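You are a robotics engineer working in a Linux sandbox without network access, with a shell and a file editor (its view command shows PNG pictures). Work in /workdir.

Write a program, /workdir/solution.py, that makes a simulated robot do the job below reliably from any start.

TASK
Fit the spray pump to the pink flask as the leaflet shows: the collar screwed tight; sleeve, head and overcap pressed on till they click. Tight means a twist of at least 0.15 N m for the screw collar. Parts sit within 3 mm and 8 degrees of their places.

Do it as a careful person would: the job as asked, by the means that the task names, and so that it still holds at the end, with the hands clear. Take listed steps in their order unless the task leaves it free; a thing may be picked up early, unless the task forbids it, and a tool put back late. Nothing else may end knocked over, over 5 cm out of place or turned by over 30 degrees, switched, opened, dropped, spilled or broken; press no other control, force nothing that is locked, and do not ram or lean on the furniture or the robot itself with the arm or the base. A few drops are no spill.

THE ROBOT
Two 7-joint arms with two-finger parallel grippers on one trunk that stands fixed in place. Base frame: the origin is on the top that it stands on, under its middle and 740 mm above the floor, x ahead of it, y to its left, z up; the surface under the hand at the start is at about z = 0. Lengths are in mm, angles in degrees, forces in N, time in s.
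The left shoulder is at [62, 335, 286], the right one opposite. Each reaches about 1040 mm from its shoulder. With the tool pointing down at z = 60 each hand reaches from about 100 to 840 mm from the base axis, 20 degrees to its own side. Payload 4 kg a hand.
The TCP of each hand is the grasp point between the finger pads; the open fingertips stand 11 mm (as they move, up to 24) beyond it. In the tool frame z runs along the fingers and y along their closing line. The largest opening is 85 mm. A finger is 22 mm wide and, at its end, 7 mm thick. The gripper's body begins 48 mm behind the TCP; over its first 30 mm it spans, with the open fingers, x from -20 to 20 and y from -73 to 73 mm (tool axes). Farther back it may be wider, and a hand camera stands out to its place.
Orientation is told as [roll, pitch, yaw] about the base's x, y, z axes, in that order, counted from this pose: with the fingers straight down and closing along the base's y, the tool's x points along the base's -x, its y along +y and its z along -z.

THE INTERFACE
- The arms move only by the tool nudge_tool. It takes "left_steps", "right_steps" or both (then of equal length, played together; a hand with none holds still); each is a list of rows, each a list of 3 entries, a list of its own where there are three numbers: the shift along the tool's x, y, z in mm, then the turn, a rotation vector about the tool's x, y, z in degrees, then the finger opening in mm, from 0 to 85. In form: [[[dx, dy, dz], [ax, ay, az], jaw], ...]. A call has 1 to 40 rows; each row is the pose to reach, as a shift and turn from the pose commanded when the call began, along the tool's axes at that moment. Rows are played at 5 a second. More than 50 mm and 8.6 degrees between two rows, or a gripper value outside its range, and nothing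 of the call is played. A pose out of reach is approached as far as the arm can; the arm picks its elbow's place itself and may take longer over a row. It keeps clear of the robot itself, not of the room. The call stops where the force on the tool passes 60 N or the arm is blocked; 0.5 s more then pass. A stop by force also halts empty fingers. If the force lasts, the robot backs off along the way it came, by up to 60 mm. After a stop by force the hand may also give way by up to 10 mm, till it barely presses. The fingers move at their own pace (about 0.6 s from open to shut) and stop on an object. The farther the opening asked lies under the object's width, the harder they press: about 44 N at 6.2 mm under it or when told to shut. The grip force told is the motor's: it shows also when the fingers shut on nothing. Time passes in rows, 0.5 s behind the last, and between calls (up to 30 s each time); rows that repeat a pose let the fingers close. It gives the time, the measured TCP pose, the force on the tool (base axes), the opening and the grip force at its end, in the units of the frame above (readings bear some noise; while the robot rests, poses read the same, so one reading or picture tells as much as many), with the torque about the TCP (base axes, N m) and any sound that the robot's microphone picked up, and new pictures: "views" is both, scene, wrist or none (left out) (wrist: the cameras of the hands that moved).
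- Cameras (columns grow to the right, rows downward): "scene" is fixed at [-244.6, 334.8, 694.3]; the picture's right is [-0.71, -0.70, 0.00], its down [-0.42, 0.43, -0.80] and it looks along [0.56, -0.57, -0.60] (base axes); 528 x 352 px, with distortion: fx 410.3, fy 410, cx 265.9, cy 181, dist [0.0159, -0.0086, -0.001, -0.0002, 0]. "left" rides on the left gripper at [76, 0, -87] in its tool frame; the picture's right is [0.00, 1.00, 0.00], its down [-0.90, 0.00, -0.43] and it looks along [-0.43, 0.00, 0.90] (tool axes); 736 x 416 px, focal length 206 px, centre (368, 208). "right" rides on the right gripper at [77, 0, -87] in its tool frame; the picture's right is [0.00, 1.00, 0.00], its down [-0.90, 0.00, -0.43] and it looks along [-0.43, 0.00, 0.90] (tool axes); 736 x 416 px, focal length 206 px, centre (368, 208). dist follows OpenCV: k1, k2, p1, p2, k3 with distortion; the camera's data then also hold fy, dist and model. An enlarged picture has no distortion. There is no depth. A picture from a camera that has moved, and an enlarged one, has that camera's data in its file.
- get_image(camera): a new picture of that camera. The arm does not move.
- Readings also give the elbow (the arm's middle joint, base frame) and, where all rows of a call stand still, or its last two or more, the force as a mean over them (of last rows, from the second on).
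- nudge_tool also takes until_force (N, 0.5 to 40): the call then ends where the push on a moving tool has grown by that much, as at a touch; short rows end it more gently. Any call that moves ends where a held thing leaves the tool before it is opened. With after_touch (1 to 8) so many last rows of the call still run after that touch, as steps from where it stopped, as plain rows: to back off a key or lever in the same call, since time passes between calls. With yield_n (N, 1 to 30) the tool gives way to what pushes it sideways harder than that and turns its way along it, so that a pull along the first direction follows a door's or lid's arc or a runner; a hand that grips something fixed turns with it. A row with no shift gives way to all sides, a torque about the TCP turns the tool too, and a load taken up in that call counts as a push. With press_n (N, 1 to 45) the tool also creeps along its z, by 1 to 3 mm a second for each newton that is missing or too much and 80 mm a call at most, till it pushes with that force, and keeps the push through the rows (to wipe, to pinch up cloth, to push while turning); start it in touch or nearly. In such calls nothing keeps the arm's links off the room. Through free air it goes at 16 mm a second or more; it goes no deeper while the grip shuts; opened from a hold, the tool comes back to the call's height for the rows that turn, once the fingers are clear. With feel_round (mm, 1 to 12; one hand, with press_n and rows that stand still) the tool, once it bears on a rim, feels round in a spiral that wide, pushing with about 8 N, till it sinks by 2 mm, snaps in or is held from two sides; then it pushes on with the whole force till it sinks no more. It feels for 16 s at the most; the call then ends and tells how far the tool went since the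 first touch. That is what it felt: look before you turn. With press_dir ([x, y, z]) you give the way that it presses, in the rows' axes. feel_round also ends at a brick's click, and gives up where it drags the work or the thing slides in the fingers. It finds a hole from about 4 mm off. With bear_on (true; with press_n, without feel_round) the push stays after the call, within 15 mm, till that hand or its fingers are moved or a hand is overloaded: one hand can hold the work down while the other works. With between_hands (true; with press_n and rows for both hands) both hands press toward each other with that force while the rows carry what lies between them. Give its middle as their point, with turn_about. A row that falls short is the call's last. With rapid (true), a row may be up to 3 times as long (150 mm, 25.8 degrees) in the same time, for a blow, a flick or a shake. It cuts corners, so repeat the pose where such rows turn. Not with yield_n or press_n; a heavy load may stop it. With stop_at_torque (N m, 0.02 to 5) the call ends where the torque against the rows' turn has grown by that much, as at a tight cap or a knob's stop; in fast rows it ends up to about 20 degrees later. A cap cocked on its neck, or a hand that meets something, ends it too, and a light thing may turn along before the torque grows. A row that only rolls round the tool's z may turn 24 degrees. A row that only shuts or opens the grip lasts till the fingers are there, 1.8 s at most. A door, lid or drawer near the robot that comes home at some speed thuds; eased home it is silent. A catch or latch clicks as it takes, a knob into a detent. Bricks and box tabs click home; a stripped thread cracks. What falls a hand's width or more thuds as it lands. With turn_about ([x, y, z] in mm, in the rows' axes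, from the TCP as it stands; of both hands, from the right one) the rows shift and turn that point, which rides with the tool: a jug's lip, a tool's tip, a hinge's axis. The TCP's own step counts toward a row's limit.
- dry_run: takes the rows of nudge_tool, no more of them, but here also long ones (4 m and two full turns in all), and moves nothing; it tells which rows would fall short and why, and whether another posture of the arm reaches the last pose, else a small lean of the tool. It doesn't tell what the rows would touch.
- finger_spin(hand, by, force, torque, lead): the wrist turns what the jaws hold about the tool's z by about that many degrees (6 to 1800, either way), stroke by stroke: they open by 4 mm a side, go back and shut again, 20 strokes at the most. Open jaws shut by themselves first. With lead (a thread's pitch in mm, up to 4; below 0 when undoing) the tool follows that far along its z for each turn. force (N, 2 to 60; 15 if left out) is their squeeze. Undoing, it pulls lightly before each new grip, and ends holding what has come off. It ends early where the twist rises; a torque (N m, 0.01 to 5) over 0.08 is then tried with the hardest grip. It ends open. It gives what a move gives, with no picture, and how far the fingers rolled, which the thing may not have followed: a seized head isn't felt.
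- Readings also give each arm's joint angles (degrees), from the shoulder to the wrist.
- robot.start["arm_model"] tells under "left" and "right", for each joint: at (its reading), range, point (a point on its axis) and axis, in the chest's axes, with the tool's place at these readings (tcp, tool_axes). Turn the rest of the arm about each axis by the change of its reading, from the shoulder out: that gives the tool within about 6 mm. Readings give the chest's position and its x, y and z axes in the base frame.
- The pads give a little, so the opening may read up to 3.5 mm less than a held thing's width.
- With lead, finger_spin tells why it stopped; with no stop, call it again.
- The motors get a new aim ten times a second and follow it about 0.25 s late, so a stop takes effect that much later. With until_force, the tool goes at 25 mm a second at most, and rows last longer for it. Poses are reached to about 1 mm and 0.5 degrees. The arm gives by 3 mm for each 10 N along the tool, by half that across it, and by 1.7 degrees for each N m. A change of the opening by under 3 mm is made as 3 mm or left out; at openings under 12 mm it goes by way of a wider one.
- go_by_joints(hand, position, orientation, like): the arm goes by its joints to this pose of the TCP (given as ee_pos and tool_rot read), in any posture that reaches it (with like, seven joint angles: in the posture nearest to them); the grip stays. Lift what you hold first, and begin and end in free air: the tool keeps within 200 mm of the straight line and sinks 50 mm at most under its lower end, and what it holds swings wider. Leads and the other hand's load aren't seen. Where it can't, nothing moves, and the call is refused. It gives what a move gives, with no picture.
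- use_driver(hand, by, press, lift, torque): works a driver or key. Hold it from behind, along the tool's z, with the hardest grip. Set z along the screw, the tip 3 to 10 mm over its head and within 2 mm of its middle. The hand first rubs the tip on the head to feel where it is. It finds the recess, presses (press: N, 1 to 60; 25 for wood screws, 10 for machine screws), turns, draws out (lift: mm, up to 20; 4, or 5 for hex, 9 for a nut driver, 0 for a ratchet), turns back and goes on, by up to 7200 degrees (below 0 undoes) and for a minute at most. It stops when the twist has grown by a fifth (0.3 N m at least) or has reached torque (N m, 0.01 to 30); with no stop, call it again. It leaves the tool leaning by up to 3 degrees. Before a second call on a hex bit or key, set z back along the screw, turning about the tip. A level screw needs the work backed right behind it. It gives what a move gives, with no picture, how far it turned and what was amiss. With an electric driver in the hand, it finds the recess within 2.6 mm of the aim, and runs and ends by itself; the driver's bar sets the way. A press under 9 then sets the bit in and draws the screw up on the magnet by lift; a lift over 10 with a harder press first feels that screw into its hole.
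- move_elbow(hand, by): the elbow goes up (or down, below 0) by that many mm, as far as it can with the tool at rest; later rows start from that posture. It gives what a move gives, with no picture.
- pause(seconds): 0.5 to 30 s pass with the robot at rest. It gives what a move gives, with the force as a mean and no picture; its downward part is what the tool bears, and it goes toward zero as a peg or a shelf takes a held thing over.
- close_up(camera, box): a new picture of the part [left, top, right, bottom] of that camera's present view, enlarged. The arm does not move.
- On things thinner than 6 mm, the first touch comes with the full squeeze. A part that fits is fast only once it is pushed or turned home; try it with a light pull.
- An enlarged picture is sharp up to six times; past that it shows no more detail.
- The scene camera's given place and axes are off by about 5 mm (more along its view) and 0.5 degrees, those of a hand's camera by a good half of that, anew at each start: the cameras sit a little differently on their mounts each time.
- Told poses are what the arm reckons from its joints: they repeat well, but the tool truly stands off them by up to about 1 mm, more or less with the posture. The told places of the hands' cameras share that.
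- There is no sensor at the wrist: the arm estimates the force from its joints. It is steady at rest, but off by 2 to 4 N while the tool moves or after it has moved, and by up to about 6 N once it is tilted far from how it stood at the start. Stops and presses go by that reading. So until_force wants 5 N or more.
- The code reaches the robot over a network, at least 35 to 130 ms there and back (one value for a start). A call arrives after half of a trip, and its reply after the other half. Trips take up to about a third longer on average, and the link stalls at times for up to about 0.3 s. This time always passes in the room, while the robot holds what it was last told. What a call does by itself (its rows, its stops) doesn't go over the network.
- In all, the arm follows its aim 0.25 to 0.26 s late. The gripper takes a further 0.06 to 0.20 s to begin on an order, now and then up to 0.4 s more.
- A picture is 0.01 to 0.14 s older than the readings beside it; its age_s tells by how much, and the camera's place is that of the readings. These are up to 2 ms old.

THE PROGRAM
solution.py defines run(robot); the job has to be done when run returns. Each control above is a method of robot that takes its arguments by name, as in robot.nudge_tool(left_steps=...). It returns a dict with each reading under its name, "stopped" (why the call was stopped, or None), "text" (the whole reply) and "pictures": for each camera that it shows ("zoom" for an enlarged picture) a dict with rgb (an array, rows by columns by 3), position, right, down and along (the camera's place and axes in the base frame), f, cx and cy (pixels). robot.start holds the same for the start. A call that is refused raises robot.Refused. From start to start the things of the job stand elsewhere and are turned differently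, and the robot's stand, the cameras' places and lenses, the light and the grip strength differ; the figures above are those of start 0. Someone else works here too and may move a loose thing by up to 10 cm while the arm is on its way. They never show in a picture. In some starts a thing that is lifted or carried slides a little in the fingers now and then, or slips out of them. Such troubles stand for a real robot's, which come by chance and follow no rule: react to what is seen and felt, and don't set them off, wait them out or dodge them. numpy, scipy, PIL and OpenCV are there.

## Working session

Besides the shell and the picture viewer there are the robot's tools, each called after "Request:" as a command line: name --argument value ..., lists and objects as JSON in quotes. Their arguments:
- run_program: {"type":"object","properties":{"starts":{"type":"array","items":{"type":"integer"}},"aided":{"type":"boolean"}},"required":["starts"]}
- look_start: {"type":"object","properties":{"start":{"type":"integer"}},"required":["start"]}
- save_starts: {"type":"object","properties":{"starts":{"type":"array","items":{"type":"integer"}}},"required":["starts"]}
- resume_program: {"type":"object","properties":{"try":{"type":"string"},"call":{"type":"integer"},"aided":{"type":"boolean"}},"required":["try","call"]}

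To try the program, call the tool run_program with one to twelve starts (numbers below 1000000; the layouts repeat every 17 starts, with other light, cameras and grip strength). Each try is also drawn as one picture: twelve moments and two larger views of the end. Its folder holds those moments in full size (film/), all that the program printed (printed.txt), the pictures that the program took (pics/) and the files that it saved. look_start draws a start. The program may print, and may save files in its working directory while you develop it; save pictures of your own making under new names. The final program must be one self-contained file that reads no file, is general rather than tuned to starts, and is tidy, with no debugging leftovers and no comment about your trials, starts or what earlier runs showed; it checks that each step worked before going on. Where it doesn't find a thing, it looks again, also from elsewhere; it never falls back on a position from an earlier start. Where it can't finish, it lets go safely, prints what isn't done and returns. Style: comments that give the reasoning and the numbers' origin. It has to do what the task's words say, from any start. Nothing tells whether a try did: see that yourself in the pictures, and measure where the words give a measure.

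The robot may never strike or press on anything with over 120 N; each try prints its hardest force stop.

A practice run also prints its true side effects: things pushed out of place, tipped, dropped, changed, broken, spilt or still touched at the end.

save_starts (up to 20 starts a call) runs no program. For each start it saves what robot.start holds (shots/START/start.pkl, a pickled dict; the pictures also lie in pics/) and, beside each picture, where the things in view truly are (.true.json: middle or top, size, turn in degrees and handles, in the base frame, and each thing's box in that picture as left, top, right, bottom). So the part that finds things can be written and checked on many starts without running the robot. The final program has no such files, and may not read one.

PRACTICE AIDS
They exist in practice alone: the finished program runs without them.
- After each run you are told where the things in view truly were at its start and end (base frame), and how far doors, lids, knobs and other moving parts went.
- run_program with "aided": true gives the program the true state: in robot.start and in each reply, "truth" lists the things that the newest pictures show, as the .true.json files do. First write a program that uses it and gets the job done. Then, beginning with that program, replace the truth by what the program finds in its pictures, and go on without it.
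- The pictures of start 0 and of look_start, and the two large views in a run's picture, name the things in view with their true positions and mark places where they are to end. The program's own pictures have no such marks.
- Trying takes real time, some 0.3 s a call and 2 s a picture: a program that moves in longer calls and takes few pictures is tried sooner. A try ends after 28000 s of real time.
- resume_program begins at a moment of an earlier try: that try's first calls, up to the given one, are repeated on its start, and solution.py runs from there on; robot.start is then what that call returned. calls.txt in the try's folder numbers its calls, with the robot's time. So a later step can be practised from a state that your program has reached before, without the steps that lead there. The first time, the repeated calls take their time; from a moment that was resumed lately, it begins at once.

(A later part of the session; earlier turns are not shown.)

View /workdir/pics/m.png

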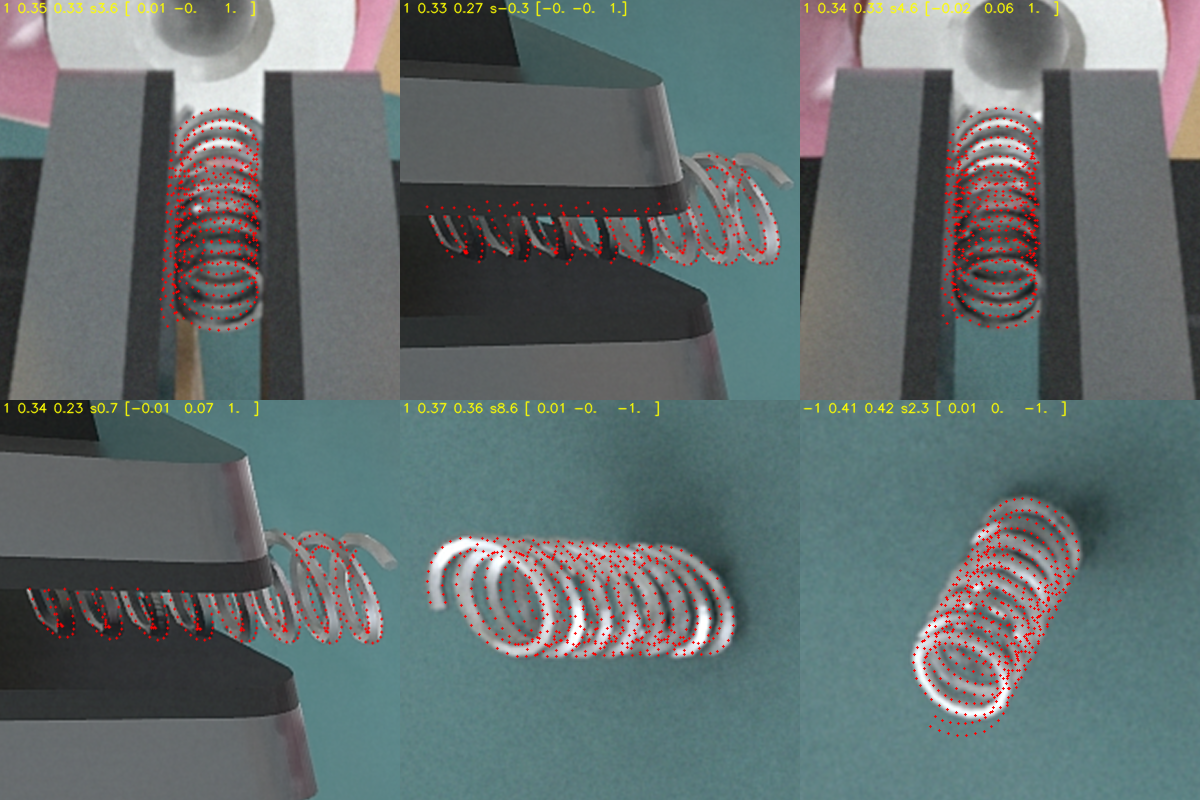

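```bash
cd /workdir; wc -l src/*.py dev/log.py; cat dev/build.sh
```

```text
    21 src/00_head.py
   269 src/10_solids.py
    96 src/20_things.py
   227 src/30_sight.py
   153 src/35_finding.py
   176 src/37_parts.py
   292 src/40_arm.py
    64 src/45_holds.py
   131 src/50_bench.py
   147 src/55_scout.py
   236 src/60_handling.py
   264 src/70_job.py
    98 dev/log.py
  2174 total
#!/bin/bash
# build.sh [extra dev files] -> solution.py
cd /workdir; cat src/*.py "$@" > solution.py; python3 -m py_compile solution.py && wc -l solution.py
```

```bash
cd /workdir; cat src/00_head.py src/10_solids.py src/20_things.py
```

```text
"""Fit the spray pump to the pink flask, in the order of the leaflet."""

import copy
import heapq
import itertools
from collections import namedtuple
from contextlib import suppress

import cv2
import numpy as np
from scipy.ndimage import map_coordinates
from scipy.optimize import least_squares, minimize
from scipy.spatial.transform import Rotation


class Trouble(Exception):
    """A step did not come out as planned."""


class Missing(Exception):
    """A thing can't be found, so that trying again is no use."""


# ---------------------------------------------------------------------------
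# Solids
# ---------------------------------------------------------------------------

UP = np.array([0.0, 0.0, 1.0])


def unit(v):
    v = np.asarray(v, float)
    return v / (np.linalg.norm(v, axis=-1, keepdims=True) + 1e-12)


def turn(axis, degrees):
    """Rotation matrix about an axis."""
    return Rotation.from_rotvec(unit(axis) * degrees, degrees=True).as_matrix()


def angle(a, b):
    return float(np.degrees(np.arccos(np.clip(unit(a) @ unit(b), -1, 1))))


def heading(degrees, elevation=0.0):
    a, e = np.radians(degrees), np.radians(elevation)
    return np.array([np.cos(a) * np.cos(e), np.sin(a) * np.cos(e), np.sin(e)])


def azimuth(v):
    return float(np.degrees(np.arctan2(v[1], v[0])))


def wrap(degrees):
    return (degrees + 180.0) % 360.0 - 180.0


def swing(a, b):
    """The least rotation that takes direction a to direction b."""
    n = np.cross(a, b)
    if np.linalg.norm(n) < 1e-9:
        n = frame_about(a)[:, 0]
    return turn(n, angle(a, b))


def frame_about(z):
    """Some right-handed frame (columns) whose third axis is z."""
    x = unit(np.cross(UP if abs(z[2]) < 0.9 else [0.0, 1.0, 0.0], z))
    return np.column_stack([x, np.cross(z, x), z])


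class Box:
    """A block, given by its least and greatest corner in a frame of its own."""

    def __init__(self, low, high, origin=(0, 0, 0), axes=np.eye(3)):
        low, high = np.array(low, float), np.array(high, float)
        self.axes = axes
        self.half = np.abs(high - low) / 2
        self.centre = np.asarray(origin, float) + axes @ (low + high) / 2
        extent = np.abs(axes) @ self.half
        self.least, self.most = self.centre - extent, self.centre + extent
        self.size = 2 * np.linalg.norm(self.half)

    def moved(self, origin, axes):
        return Box(-self.half, self.half, origin + axes @ self.centre, axes @ self.axes)

    def carry(self, points, other):
        """Where points on it go when it takes the other's place."""
        return other.centre + (points - self.centre) @ self.axes @ other.axes.T

    def corners(self):
        signs = np.array(list(itertools.product((-1, 1), repeat=3)))
        return self.centre + (signs * self.half) @ self.axes.T

    def surface(self, spacing):
        counts = np.ceil(2 * self.half / spacing).astype(int) + 1
        lattice = np.stack(np.meshgrid(*(np.linspace(-1, 1, n) for n in counts)), -1).reshape(-1, 3)
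        return self.centre + (lattice[np.abs(lattice).max(1) == 1] * self.half) @ self.axes.T

    def distance(self, points):
        q = np.abs((points - self.centre) @ self.axes) - self.half
        return np.linalg.norm(np.maximum(q, 0), axis=-1) + np.minimum(q.max(-1), 0)

    def blocks(self, points, ends):
        """Which of the lines from the points to the ends pass through it."""
        o = (points - self.centre) @ self.axes
        d = (ends - points) @ self.axes + 1e-12
        t0, t1 = (-self.half - o) / d, (self.half - o) / d
        enter, leave = np.minimum(t0, t1).max(-1), np.maximum(t0, t1).min(-1)
        return (enter < leave) & (leave > 0) & (enter < 1)

    def edges(self, eye, spacing):
        """The edges that face the eye: points, tangents, outward directions and weights."""
        e, basis, rows = (eye - self.centre) @ self.axes, np.eye(3), []
        for k, a, b in itertools.product(range(3), (-1, 1), (-1, 1)):
            sides = np.array([a * basis[k - 1], b * basis[k - 2]])
            facing = (sides @ e > np.abs(sides) @ self.half).sum()
            if facing:
                for t in np.arange(spacing / 2 - self.half[k], self.half[k], spacing):
                    rows.append([*(sides.sum(0) * self.half + t * basis[k]), *basis[k],
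                                 *sides.sum(0), 1 / facing])
        rows = np.reshape(rows, (-1, 10))
        points, tangents, outward = (rows[:, i:i + 3] @ self.axes.T for i in (0, 3, 6))
        return points + self.centre, tangents, outward, rows[:, 9]


class Shape:
    """A turned solid.

    The profile is a closed line of (radius, height, weight) that runs up the
    outside and down the inside. The weight tells how plainly the ring at that
    corner shows where it is no outline.
    """

    def __init__(self, profile):
        profile = np.array(profile, float)
        self.start, self.weight = profile[:, :2], profile[:, 2]
        self.end = np.roll(self.start, -1, axis=0)
        along = unit(self.end - self.start)
        self.normal = np.column_stack([along[:, 1], -along[:, 0]])
        self.radius = self.start[:, 0].max()
        self.low, self.high = self.start[:, 1].min(), self.start[:, 1].max()
        self.squat = 2.5 * self.radius > self.high - self.low
        self.outer = (self.normal[:, 0] > 0.3) & (self.start[:, 0] + self.end[:, 0] > 0)
        # The area of its side view, and that area's middle height.
        (r0, h0), (r1, h1) = self.start[self.outer].T, self.end[self.outer].T
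        strips = (r0 + r1) * (h1 - h0)
        self.area, self.middle = strips.sum(), strips @ (h0 + h1) / 2 / strips.sum()

    def radius_at(self, height):
        return self.start[self.outer & (self.start[:, 1] <= height), 0][-1]


class Coil(Shape):
    """A spring. Its turn about its axis isn't kept, since sliding it by up to half
    a pitch does as much."""

    def __init__(self, radius, height, pitch, wire):
        super().__init__([(0, 0, 0), (radius, 0, 0), (radius, height, 0), (0, height, 0)])
        self.pitch, self.wire = pitch, wire

    def edges(self, eye, spacing):
        """Both sides of the wire, as rows of point, tangent, outward direction and weight."""
        r, rise = self.radius - self.wire / 2, self.pitch / (2 * np.pi)
        h = np.arange(self.wire / 2, self.high - self.wire / 2, abs(rise) * spacing / r)
        c, s = np.cos(h / rise), np.sin(h / rise)
        points, tangents = np.column_stack([r * c, r * s, h]), unit(np.column_stack([-r * s, r * c, rise + 0 * h]))
        across = unit(np.cross(tangents, eye - points))
        # The far turns show only through the gaps of the near ones.
        weight = np.where(c * eye[0] + s * eye[1] > 0, 0.5, 0.25)
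        return np.concatenate([np.column_stack([points + side * self.wire / 2 * across, tangents, side * across, weight])
                               for side in (1, -1)])


class Piece:
    """A turned solid at a place: foot is its height 0, axis points to its top."""

    def __init__(self, shape, foot, axis=UP):
        self.shape, self.foot, self.axis = shape, np.array(foot, float), unit(axis)
        ends = np.array([self.at(shape.low), self.at(shape.high)])
        extent = shape.radius * np.sqrt(np.maximum(1 - self.axis ** 2, 0))
        self.least, self.most = ends.min(0) - extent, ends.max(0) + extent
        self.size = np.hypot(2 * shape.radius, shape.high - shape.low)

    def at(self, height):
        return self.foot + height * self.axis

    @property
    def centre(self):
        return self.at(self.shape.middle)

    @property
    def tilt(self):
        return angle(self.axis, UP)

    def moved(self, origin, axes):
        return Piece(self.shape, origin + axes @ self.foot, axes @ self.axis)

    def shifted(self, by):
        return Piece(self.shape, self.foot + by, self.axis)

    def flipped(self):
        return Piece(self.shape, self.at(self.shape.high), -self.axis)

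    def carry(self, points, other):
        return other.foot + (points - self.foot) @ swing(self.axis, other.axis).T

    def seen_from(self, origin, axes):
        return Piece(self.shape, axes.T @ (self.foot - origin), axes.T @ self.axis)

    def rings(self, count=12):
        """Points round each corner of the profile."""
        a = np.arange(count) * 2 * np.pi / count
        ring = np.column_stack([np.cos(a), np.sin(a), 0 * a]) @ frame_about(self.axis).T
        return np.concatenate([self.at(h) + r * ring for r, h in self.shape.start if r > 0])

    def distance(self, points):
        """Distance to its outside, taken as a stack of cylinders."""
        h = (points - self.foot) @ self.axis
        r = np.sqrt(np.maximum(((points - self.foot) ** 2).sum(-1) - h * h, 0))
        best = np.full(h.shape, np.inf)
        shape = self.shape
        for (r0, h0), (r1, h1) in zip(shape.start[shape.outer], shape.end[shape.outer]):
            dr, dh = r - max(r0, r1), np.maximum(h0 - h, h - h1)
            outside = np.hypot(np.maximum(dr, 0), np.maximum(dh, 0))
            best = np.minimum(best, outside + np.minimum(np.maximum(dr, dh), 0))
        return best

    def blocks(self, points, ends):
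        """Which of the lines from the points to the ends meet its surface."""
        axes = frame_about(self.axis)
        o, d = (points - self.foot) @ axes, (ends - points) @ axes + 1e-12
        oo, od, dd = [(u[:, :2] * v[:, :2]).sum(1)[:, None] for u, v in ((o, o), (o, d), (d, d))]
        oz, dz = o[:, 2:], d[:, 2:]
        (r0, h0), (r1, h1) = self.shape.start.T, self.shape.end.T
        flat = h0 == h1
        t = (h0[flat] - oz) / dz
        r = np.sqrt(np.maximum(oo + 2 * t * od + t * t * dd, 0))
        hit = ((t > 0) & (t < 1) & ((r - r0[flat]) * (r - r1[flat]) < 0)).any(1)
        # On a cone the radius is linear in the height, which makes a quadratic in t.
        r0, h0, r1, h1 = (v[~flat & (r0 + r1 > 0)] for v in (r0, h0, r1, h1))
        slope = (r1 - r0) / (h1 - h0)
        k0, k1 = r0 + slope * (oz - h0), slope * dz
        a, b, c = dd - k1 * k1 + 1e-12, od - k0 * k1, oo - k0 * k0
        real = b * b > a * c
        root = np.sqrt(np.where(real, b * b - a * c, 0))
        for t in ((-b - root) / a, (-b + root) / a):
            h = oz + t * dz
            hit |= (real & (t > 0) & (t < 1) & ((h - h0) * (h - h1) < 0)).any(1)
        return hit

    def edges(self, eye, spacing):
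        """As for a box: the rings at the profile's corners, and the side lines."""
        shape, axes = self.shape, frame_about(self.axis)
        e = (eye - self.foot) @ axes
        if isinstance(shape, Coil):
            rows = shape.edges(e, spacing)
            return self.foot + rows[:, :3] @ axes.T, rows[:, 3:6] @ axes.T, rows[:, 6:9] @ axes.T, rows[:, 9]
        toward, reach = np.arctan2(e[1], e[0]), np.hypot(e[0], e[1]) + 1e-9
        rows = []
        corner_normal = unit(shape.normal + np.roll(shape.normal, 1, axis=0))
        for (r, h), (nr, nh), weight in zip(shape.start, corner_normal, shape.weight):
            if r > 0:
                n = max(10, int(2 * np.pi * r / spacing))
                a = toward + (np.arange(n) + 0.5) * 2 * np.pi / n
                c, s, one = np.cos(a), np.sin(a), np.ones(n)
                rows.append(np.column_stack([r * c, r * s, h * one, -s, c, 0 * one,
                                             nr * c, nr * s, nh * one, weight * one]))
        for i in np.flatnonzero(shape.outer):
            (r0, h0), (r1, h1), (nr, nh) = shape.start[i], shape.end[i], shape.normal[i]
            # A cone's side lines are where its surface lies edge-on to the eye.
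            cos = (r0 - nh / nr * (e[2] - h0)) / reach
            n = int(np.hypot(r1 - r0, h1 - h0) / spacing)
            if abs(cos) < 1 and n:
                k, one = (np.arange(n) + 0.5) / n, np.ones(n)
                r, h = r0 + k * (r1 - r0), h0 + k * (h1 - h0)
                for a in (toward - np.arccos(cos), toward + np.arccos(cos)):
                    c, s = np.cos(a) * one, np.sin(a) * one
                    rows.append(np.column_stack([r * c, r * s, h, -nh * c, -nh * s, nr * one,
                                                 nr * c, nr * s, nh * one, 0.7 * one]))
        rows = np.concatenate(rows)
        points, tangents, outward = (rows[:, i:i + 3] @ axes.T for i in (0, 3, 6))
        points += self.foot
        lifted = points + 0.05 * outward
        keep = ~self.blocks(lifted, eye)
        lifted = lifted[keep]
        outline = ~self.blocks(lifted, 2 * lifted - eye)
        weight = np.where(outline, 1.0, rows[keep, 9])
        used = weight > 0
        return points[keep][used], tangents[keep][used], outward[keep][used], weight[used]


# ---------------------------------------------------------------------------
# The things of the job, as measured in enlarged pictures
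# ---------------------------------------------------------------------------

class Part:
    """A part of the pump. Heights on the part count from its foot.

    entry:   its foot's height over the flask's rim where the close fit begins
    let_go:  that height where it is let go
    seat:    that height when it is home
    bands:   from and to which height the pads can take it, the best first
    free:    how much of its foot the fingers must leave free, to put it on
    """

    def __init__(self, name, colour, profile, entry, let_go, seat, bands, free):
        self.name, self.colour, self.shape = name, colour, Shape(profile)
        self.entry, self.let_go, self.seat, self.bands, self.free = entry, let_go, seat, bands, free


SEAL = Part("seal", "red",
            [(6.6, 0, 1), (7.3, 0.8, 0), (7.3, 8, 0), (11, 8, 0.3), (11, 10, 0.4),
             (6.3, 10, 0.3), (5.3, 9, 0.7), (5.3, 0, 1)],
            entry=0, let_go=-3.5, seat=-8, bands=[(8, 10), (0.8, 8)], free=4.5)
BODY = Part("pump body", "white",
            [(0, 0, 0), (1.1, 0, 0), (1.8, 2, 0), (1.8, 60, 0), (2.8, 60, 0), (5, 65, 0), (5, 90, 0),
             (10.6, 90, 0.5), (10.6, 92, 0.5), (4.8, 92, 0.7), (3.7, 90.6, 0.6), (3.7, 66, 0), (0, 66, 0)],
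            entry=-58, let_go=-84, seat=-88, bands=[(90, 92), (65, 90)], free=66)
SPRING = Part("spring", "grey", [(0, 0, 0), (3.1, 0, 0), (3.1, 18, 0), (0, 18, 0)],
              entry=4, let_go=-3.5, seat=-22, bands=[(0, 18)], free=9)
PISTON = Part("piston", "blue",
              [(0, 0, 0), (2.6, 0, 0), (3.45, 1, 0), (3.45, 6, 0.3), (2, 8, 0), (2, 27, 0),
               (1.2, 28, 0.2), (0, 28, 0)],
              entry=4, let_go=-4, seat=-4, bands=[(8, 27)], free=14)
COLLAR = Part("collar", "black",
              [(12, 0, 0.5), (13.65, 0, 0.5), (13.65, 20, 0.5), (7, 20, 0.4), (7, 25, 0.7),
               (2.65, 25, 0.8), (2.65, 17, 0.5), (12, 17, 0)],
              entry=7, let_go=-6, seat=-13, bands=[(0, 20)], free=4)
SLEEVE = Part("sleeve", "gold",
              [(14.2, 0, 0.7), (15.85, 0, 0.7), (15.85, 21.7, 0.2), (15.1, 22.5, 0.6),
               (7.85, 22.5, 0.9), (7.85, 20.5, 0.7), (14.2, 20.5, 0)],
              entry=7, let_go=-11, seat=-13, bands=[(0, 21.7)], free=5)
HEAD = Part("head", "white",
            [(3.3, 0, 1), (6.5, 0, 0.5), (6.5, 13, 0.5), (5.5, 14, 0.5), (0, 14, 0),
             (0, 8, 0), (2.3, 8, 0), (2.3, 1, 0)],
            entry=24, let_go=19, seat=16, bands=[(0, 13)], free=2)
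OVERCAP = Part("overcap", "crimson",
               [(16.5, 0, 0.7), (18.6, 0, 0.7), (18.6, 39.5, 0.5), (17.1, 41, 0.5), (0, 41, 0),
                (0, 39, 0), (16.5, 39, 0)],
               entry=10, let_go=-2, seat=-4, bands=[(0, 39.5)], free=5)
PARTS = (SEAL, BODY, SPRING, PISTON, COLLAR, SLEEVE, HEAD, OVERCAP)

# The flask's neck, with the rim at height 0, and the rim's height over the table.
NECK = Shape([(7.5, -15, 0), (11.2, -15, 0), (11.2, -0.6, 0), (10.6, 0, 0.4), (8.1, 0, 0.3), (7.5, -0.6, 1)])
RIM = 108.0


class Fixture:
    """A larger thing, as boxes that stand on the table with their length along x.

    faces:   the boxes that it is known by, with their colours
    rest:    further boxes that the hands have to keep off
    floors:  how high the floors of its sockets lie
    """

    def __init__(self, name, faces, rest=(), floors=()):
        self.name, self.faces, self.floors = name, faces, floors
        self.boxes = [box for box, _ in faces] + list(rest)

    def stood(self, x, y, yaw):
        return [box.moved(np.array([x, y, 0.0]), turn(UP, yaw)) for box in self.boxes]


# The flask in its stand, which is bolted down by a tab at each end.
FLASK = Fixture("flask", [(Box((-25, -18, 36), (25, 18, 93)), "pink"), (Box((-45, -36, 0), (45, 36, 36)), "wood")],
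                [Box((-67, -11, 0), (67, 11, 3)), Box((-61, -5, 0), (61, 5, 6))])
PUMP_HOLDER = Fixture("pump holder", [(Box((-92, -28, 0), (92, 28, 20)), "wood"),
                                      (Box((-92, -28, 20), (-46, 28, 82)), "wood")], floors=(8, 16))
CLOSURE_HOLDER = Fixture("closure holder", [(Box((-100, -28, 0), (100, 28, 12)), "wood")],
                         [Box((-87, -14.5, 12), (87, 14.5, 17))])
HOLDERS = (PUMP_HOLDER, CLOSURE_HOLDER)
# An A3 board that leans back, toward +y, with bare table before it. It is placed by colour
# alone, so the hands keep off a wider board, as well as off its foot and its prop.
LEAN = (0, -96, 0), turn((1, 0, 0), 62)
LEAFLET = Fixture("leaflet", [(Box((-210, 0, -2), (210, 299, 0), *LEAN), "print"),
                              (Box((-210, -140, -1), (210, -100, 0)), "table")],
                  [Box((-250, 0, -8), (250, 310, 0), *LEAN), Box((-230, -96, 0), (230, 105, 6)),
                   Box((-230, 0, 0), (230, 105, 170))])
TABLE = Box((-2000, -2000, -100), (2000, 2000, 0))
# The flask stands amid a table of 1500 x 850, and a wall may stand at its far edge or its ends.
WALLS = Fixture("walls", [], [Box((-900, 420, 0), (900, 520, 1500)), Box((-845, -430, 0), (-745, 520, 1500)),
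                              Box((745, -430, 0), (845, 520, 1500))])
# The robot's post, its plate, and the feet of the arms.
TRUNK = [Box((-35, -35, 0), (35, 35, 1200)), Box((-70, -70, 0), (70, 70, 25)),
         Box((10, 280, 0), (110, 380, 200)), Box((10, -380, 0), (110, -280, 200))]
```

```bash
cd /workdir; cat src/30_sight.py src/35_finding.py
```

```text
# ---------------------------------------------------------------------------
# Fitting solids to pictures
# ---------------------------------------------------------------------------

# The edge response that a wrong fit collects in an ordinary picture.
CHANCE = 0.2


class View:
    """A picture with its camera; solids are the things known to hide others in it."""

    def __init__(self, rgb, eye, axes, focal, centre, solids=()):
        self.rgb, self.eye, self.axes = rgb, eye, axes
        self.focal, self.centre, self.solids = focal, np.array(centre, float), list(solids)
        self.table, self.cache = None, {}

    @staticmethod
    def of(picture):
        axes = np.column_stack([picture[name] for name in ("right", "down", "along")])
        # The camera's data count from the picture's corner, arrays from a pixel's middle.
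        return View(np.asarray(picture["rgb"]), np.array(picture["position"], float), axes,
                    picture["f"], (picture["cx"] - 0.5, picture["cy"] - 0.5))

    def but(self, **changes):
        view = copy.copy(self)
        view.__dict__.update(changes)
        return view

    def corrected(self, error):
        """With the camera shifted (mm) and turned (degrees) along its own axes."""
        spin = Rotation.from_rotvec(error[3:], degrees=True).as_matrix()
        return self.but(eye=self.eye + self.axes @ error[:3], axes=self.axes @ spin)

    def behind(self, solids):
        return self.but(solids=self.solids + list(solids))

    def repainted(self, rgb):
        return self.but(rgb=rgb, cache={})

    def project(self, points):
        q = (np.asarray(points, float) - self.eye) @ self.axes
        return q[..., :2] / np.maximum(q[..., 2:], 1.0) * self.focal + self.centre

    def ray(self, pixel):
        return unit((np.asarray(pixel) - self.centre) / self.focal @ self.axes[:, :2].T + self.axes[:, 2])

    def on_level(self, pixel, z):
        ray = self.ray(pixel)
        return self.eye + ray * (z - self.eye[2]) / np.minimum(ray[..., 2:], -1e-3)

    def scale(self, point):
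        """Pixels to the millimetre at a point."""
        return self.focal / max((point - self.eye) @ self.axes[:, 2], 1.0)

    def holds(self, pixels, border=0):
        size = np.array(self.rgb.shape[1::-1])
        return ((pixels >= border) & (pixels <= size - 1 - border)).all(-1)

    def hidden(self, points):
        out = np.zeros(len(points), bool)
        # The lines end short of the eye, which sits in the camera's own housing.
        ends = self.eye + 25 * unit(points - self.eye)
        for solid in self.solids:
            out |= solid.blocks(points, ends)
        return out

    def shrunk(self, by):
        key = ("shrunk", by)
        if key not in self.cache:
            h, w = self.rgb.shape[:2]
            whole = self.rgb[:h - h % by, :w - w % by].astype(np.float32)
            self.cache[key] = cv2.resize(whole, (w // by, h // by), interpolation=cv2.INTER_AREA), {}
        rgb, cache = self.cache[key]
        return self.but(rgb=rgb, cache=cache, focal=self.focal / by,
                        centre=(self.centre + 0.5) / by - 0.5)

    def edge_field(self):
        """Per pixel, the cosine and sine of twice the edge's direction, scaled to
        about 1 on any clear edge. A matching edge so counts for a fit, a crossing
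        one against it, and clutter for nothing."""
        if "edges" not in self.cache:
            # The square root lifts the edges of dark things.
            image = cv2.GaussianBlur(np.sqrt(self.rgb.astype(np.float32) + 4), (0, 0), 1.0)
            gx, gy = (cv2.Sobel(image, cv2.CV_32F, *d, scale=1 / 8) for d in ((1, 0), (0, 1)))
            xx, yy, xy = (gx * gx).sum(2), (gy * gy).sum(2), (gx * gy).sum(2)
            # Most of a picture is plain, so its median gradient is the grain.
            grain = 6 * np.median(xx + yy) + 0.03 ** 2
            peak = cv2.dilate(xx + yy, np.ones((5, 5), np.uint8)) + grain
            self.cache["edges"] = np.dstack([(xx - yy) / peak, 2 * xy / peak])
        return self.cache["edges"]


class Trace:
    """The edges of a piece as a view should show them."""

    def __init__(self, view, piece, spacing):
        points, tangents, outward, weight = piece.edges(view.eye, spacing)
        pixels = view.project(points)
        keep = view.holds(pixels, 2) & ~view.hidden(points + 0.3 * outward)
        self.view, self.piece = view, piece
        self.points, self.pixels = points[keep], pixels[keep]
        along = view.project(self.points + 0.1 * tangents[keep]) - self.pixels
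        # An edge counts by the length that it shows, in mm.
        shown = np.linalg.norm(along, axis=1) / (0.1 * view.scale(piece.centre))
        self.weight = weight[keep] * np.minimum(shown, 1) * spacing
        self.normals = unit(along[:, ::-1] * [1, -1])
        nx, ny = self.normals.T
        self.doubled = np.column_stack([nx * nx - ny * ny, 2 * nx * ny])

    def response(self, offsets):
        """How well the picture has each edge at these offsets (px) across it."""
        at = (self.pixels[:, None] + offsets[:, None] * self.normals[:, None]).astype(np.float32)
        field = cv2.remap(self.view.edge_field(), at, None, cv2.INTER_LINEAR)
        return (field * self.doubled[:, None]).sum(2)

    def misses(self, reach):
        """How far off (px) the best edge within reach lies, and how clear it is."""
        offsets = np.arange(-reach - 0.5, reach + 0.6, 0.5)
        response = self.response(offsets)
        best = 1 + np.argmax((response * np.exp(-0.5 * (offsets / reach) ** 2))[:, 1:-1], axis=1)
        before, peak, after = (response[np.arange(len(best)), best + i] for i in (-1, 0, 1))
        between = (after - before) / np.maximum(4 * peak - 2 * before - 2 * after, 1e-3)
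        return offsets[best] + 0.5 * np.clip(between, -1, 1), np.maximum(peak, 0)

    def shift_scores(self, reach):
        """The summed response for every shift of the whole trace by up to reach px."""
        field = np.pad(self.view.edge_field(), ((reach, reach), (reach, reach), (0, 0)))
        scores = np.zeros((2 * reach + 1, 2 * reach + 1), np.float32)
        factors = (self.doubled * self.weight[:, None]).astype(np.float32)
        for (u, v), factor in zip(np.rint(self.pixels).astype(int), factors):
            scores += field[v:v + 2 * reach + 1, u:u + 2 * reach + 1] @ factor
        return cv2.GaussianBlur(scores, (0, 0), 0.7)


def at_scale(view, piece, millimetres):
    """The view, shrunk till a pixel spans about so much at the piece."""
    return view.shrunk(max(1, int(round(view.scale(piece.centre) * millimetres))))


def spacing_for(piece):
    return float(np.clip(piece.size / 35, 0.5, 1.2))


def scores(views, piece, shifts, coarse=0.35):
    """How well all views together show a piece at each of the shifts. It works on
    pixels that are coarse mm wide."""
    total = np.zeros(len(shifts))
    for view in views:
        view = at_scale(view, piece, coarse)
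        trace = Trace(view, piece, 1.3 * spacing_for(piece))
        moves = view.project(piece.centre + shifts) - view.project(piece.centre)
        reach = int(np.abs(moves).max()) + 2
        at = (moves + reach).astype(np.float32)[:, None]
        table = trace.shift_scores(reach)
        total += np.concatenate([cv2.remap(table, chunk, None, cv2.INTER_LINEAR)[:, 0]
                                 for chunk in np.array_split(at, len(at) // 30000 + 1)])
        total -= CHANCE * trace.weight.sum()
    return total


def search(views, piece, shifts, coarse=0.35):
    """The piece at the best of the shifts, and its score."""
    total = scores(views, piece, shifts, coarse)
    return piece.shifted(shifts[np.argmax(total)]), total.max()


def refine(scene, spread, start=None, reaches=(0.9, 0.6, 0.4, 0.3, 0.3)):
    """Gauss-Newton fit of some numbers to the edges in the pictures.

    scene(numbers) gives pairs of a view and a piece. The numbers are expected
    at zero, give or take the spread; reaches are in mm.
    """
    spread = np.asarray(spread, float)
    x = np.zeros(len(spread)) if start is None else np.array(start, float)
    for reach in reaches:
        normal, pull = np.diag(spread ** -2), -x * spread ** -2
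        varied = [scene(x + 0.01 * step) for step in np.eye(len(x))]
        for i, (view, piece) in enumerate(scene(x)):
            small = at_scale(view, piece, 0.15)
            trace = Trace(small, piece, spacing_for(piece))
            if not len(trace.points):
                continue
            scale = small.scale(piece.centre)
            miss, clear = trace.misses(max(reach * scale, 1.5))
            miss /= scale
            base, slopes = view.project(trace.points), []
            for other_view, other in (pairs[i] for pairs in varied):
                moved = other_view.project(piece.carry(trace.points, other))
                slopes.append(((moved - base) * trace.normals).sum(1))
            slopes = np.array(slopes).T / (0.01 * view.scale(piece.centre))
            # A millimetre of clear edge is good to about 0.4 mm; strays fade out.
            weight = trace.weight * clear / (1 + (2 * miss / reach) ** 2) / 0.4 ** 2
            normal += slopes.T @ (slopes * weight[:, None])
            pull += slopes.T @ (miss * weight)
        x += np.linalg.solve(normal, pull)
    return x


def support(views, piece):
    """The share of a piece's edges that the views show, and a score for comparing
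    poses, in which an edge that is missing counts against."""
    found = expected = 0.0
    for view in views:
        small = at_scale(view, piece, 0.2)
        trace = Trace(small, piece, spacing_for(piece))
        if len(trace.points):
            slack = max(0.2 * small.scale(piece.centre), 0.8)
            found += trace.weight @ trace.response(np.linspace(-slack, slack, 5)).max(1)
            expected += trace.weight.sum()
    return found / max(expected, 8.0), found - 1.5 * CHANCE * expected


def nudged(piece, x, axes=np.eye(3)):
    """The piece, shifted by x[:3] along the axes, and tipped about its middle: by x[3]
    about the third axis, as far as that lies across it, and by x[4] the other way."""
    across = np.cross(piece.axis, axes[:, 2])
    across = unit(across) if np.linalg.norm(across) > 1e-3 else axes[:, 0]
    tip = x[3] * np.cross(across, piece.axis) + x[4] * across
    axis = Rotation.from_rotvec(tip, degrees=True).apply(piece.axis)
    return Piece(piece.shape, piece.centre + axes @ x[:3] - piece.shape.middle * axis, axis)


def grid(*spans, step):
    ranges = [np.linspace(-span, span, 2 * int(span / step) + 1) * (span >= step) for span in spans]
    return np.stack(np.meshgrid(*ranges), -1).reshape(-1, len(spans))


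# ---------------------------------------------------------------------------
# Telling things by colour and shape
# ---------------------------------------------------------------------------

# Ranges of log(red / green), log(blue / green) and log(brightness), each less
# that of the teal table. That takes out the light and the camera's colour cast.
COLOURS = {
    "table": ((-0.3, 0.16), (-0.12, 0.12), (-3, 3)),
    "wood": ((0.47, 0.8), (-0.5, -0.2), (-3, 3)),
    "pink": ((0.58, 1.2), (0.02, 0.4), (-3, 3)),
    "crimson": ((0.75, 3), (0.08, 2), (-3, 3)),
    "red": ((0.85, 2), (-0.4, -0.04), (-3, 3)),
    "gold": ((-0.2, 1.1), (-3, -0.52), (-3, 3)),
    "blue": ((-0.5, 0.3), (0.2, 1), (-3, 3)),
    "white": ((0.2, 0.5), (-0.15, 0.13), (0.1, 3)),
    "black": ((0.2, 0.5), (-0.1, 0.13), (-3, 0.1)),
    "grey": ((0.16, 0.5), (-0.12, 0.13), (-3, 3)),
}
# The colourless ones, ranked by how easily they are mistaken.
PALE = {"black": 1, "white": 2, "grey": 3}


def tints(rgb):
    logs = np.log(cv2.GaussianBlur(rgb.astype(np.float32), (0, 0), 0.8) + 6)
    return np.dstack([logs[..., 0] - logs[..., 1], logs[..., 2] - logs[..., 1], logs.max(2)])


def table_tint(rgb):
    """The table's tint in a picture, or None if it shows too little of it."""
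    tint = tints(rgb)
    teal = (tint[..., 0] < -0.18) & (np.abs(tint[..., 1]) < 0.2)
    return np.median(tint[teal], axis=0) if teal.mean() > 0.1 else None


def coloured(view, colour):
    if "tints" not in view.cache:
        view.cache["tints"] = tints(view.rgb) - view.table
    low, high = np.array(COLOURS[colour]).T
    return ((view.cache["tints"] > low) & (view.cache["tints"] < high)).all(2)


def disc(view, point, millimetres):
    size = 2 * max(int(round(millimetres * view.scale(point) / 2)), 1) + 1
    return cv2.getStructuringElement(cv2.MORPH_ELLIPSE, (size, size))


def sampled(view, image, points):
    """An image's values where the points fall, and which of them fall on it."""
    pixels = view.project(points)
    inside = view.holds(pixels) & ((points - view.eye) @ view.axes[:, 2] > 1)
    values = np.zeros(len(points))
    values[inside] = map_coordinates(image.astype(np.float32, copy=False), pixels[inside].T[::-1], order=1)
    return values, inside


def evidence(view, colour):
    """Per pixel: 1 for the colour, -1 for bare table, and a little against for the rest."""
    if colour not in view.cache:
        if colour == "print":
            # Walls and floor are as white as the leaflet, but have no pink drawings.
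            paper, ink = coloured(view, "white"), coloured(view, "pink")
            drawn = ink & (cv2.blur(paper.astype(np.float32), (25, 25)) > 0.3)
            near = cv2.distanceTransform((~drawn).astype(np.uint8), cv2.DIST_L2, 3) < 0.25 * view.focal
            mask = near & ~coloured(view, "table") & ~coloured(view, "wood")
        else:
            mask = coloured(view, colour)
        marks = np.where(mask, 1, np.where(coloured(view, "table"), -1, -0.2))
        view.cache[colour] = cv2.GaussianBlur(marks.astype(np.float32), (0, 0), 1.5)
    return view.cache[colour]


def agreement(views, colour, points):
    """For each point, the mean evidence for a colour in the views that have it in the picture."""
    values, seen = np.sum([sampled(view, evidence(view, colour), points) for view in views], axis=0)
    return values / (seen + 0.3)


def place_fixture(fixture, views, area, taken=(), facing=None):
    """Where a fixture stands within an area of points (x, y), as (x, y, yaw), and how
    well that agrees with the views. It can't stand inside solids that are taken, and
    its front, toward -y, may have to face a point."""
    def merit(places, spacing):
        c, s = np.cos(np.radians(places[:, 2:])), np.sin(np.radians(places[:, 2:]))
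        total = []
        for box, colour in fixture.faces:
            x, y, z = box.surface(spacing).T
            points = np.stack([places[:, :1] + c * x - s * y, places[:, 1:2] + s * x + c * y, 0 * c + z], -1)
            flat = points.reshape(-1, 3)
            value = agreement(views, colour, flat)
            for solid in taken:
                value[solid.distance(flat) < 0] = -1
            total.append(value.reshape(len(places), -1).mean(1))
        return np.mean(total, axis=0)

    box, colour = fixture.faces[0]
    middles = agreement(views, colour, np.column_stack([area, np.full(len(area), box.centre[2])]))
    seeds = area[np.argsort(-middles)[:max(int((middles > 0.3).sum()), 1)]]
    places = np.array([(*seed, yaw) for seed in seeds for yaw in range(0, 360, 10)], float)
    if facing is not None:
        bearing = np.degrees(np.arctan2(*(places[:, :2] - facing[:2]).T[::-1]))
        places = places[np.abs(wrap(places[:, 2] + 90 - bearing)) < 70]
    size = box.half.max()
    rough, fits = merit(places, size / 2), []
    for _ in range(4):
        start = places[np.argmax(rough)]
        fit = minimize(lambda place: -merit(place[None], size / 6)[0], start, method="Nelder-Mead",
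                       options=dict(initial_simplex=start + np.vstack([np.zeros(3), np.diag([6, 6, 4])]),
                                    xatol=0.2, fatol=1e-3))
        fits.append((-fit.fun, tuple(fit.x)))
        # The next start is a different answer, such as the same place turned end for end.
        rough[(np.linalg.norm(places[:, :2] - start[:2], axis=1) < size / 2)
              & (np.abs(wrap(places[:, 2] - start[2])) < 45)] = -9
    score, place = max(fits)
    return np.array(place), score


def refine_fixture(fixture, views, place, off=5.0):
    """The place of a fixture to about half a millimetre, by the edges of its wooden blocks.
    It may be off by so many mm to begin with."""
    def scene(x):
        boxes = fixture.stood(*(place + x))
        return [(view.behind(other for other in boxes if other is not box), box)
                for view in views for box, (_, colour) in zip(boxes, fixture.faces) if colour == "wood"]

    return place + refine(scene, [off, off, off / 2], reaches=np.geomspace(1.2 * off, 0.9, 6))


def calibrate(views, rim):
    """A camera's error on its mount and the rim's place, from its pictures of the neck;
    None if too few of them agree."""
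    seen = []
    for view in views:
        neck, _ = search([view], Piece(NECK, rim), grid(12, 12, 0, step=0.3))
        if support([view], neck)[0] > 0.33:
            seen.append((view, view.project(neck.foot)))
    # The mount is good to about 3 mm and 0.3 degrees, and each centre to 0.3 mm.
    spread = np.array([3, 3, 3, 0.3, 0.3, 0.3, 15, 15])

    def misses(x):
        return np.array([(view.corrected(x[:6]).project(rim + [*x[6:], 0]) - pixel) / view.scale(rim)
                         for view, pixel in seen])

    while len(seen) >= 4:
        x = least_squares(lambda x: np.append(misses(x) / 0.3, x / spread), np.zeros(8), method="lm").x
        worst = np.linalg.norm(misses(x), axis=1)
        if worst.max() < 1:
            x = refine(lambda x: [(view.corrected(x[:6]), Piece(NECK, rim + [*x[6:], 0])) for view, _ in seen],
                       spread, x)
            return x[:6], rim + [*x[6:], 0]
        del seen[np.argmax(worst)]
    return None
```

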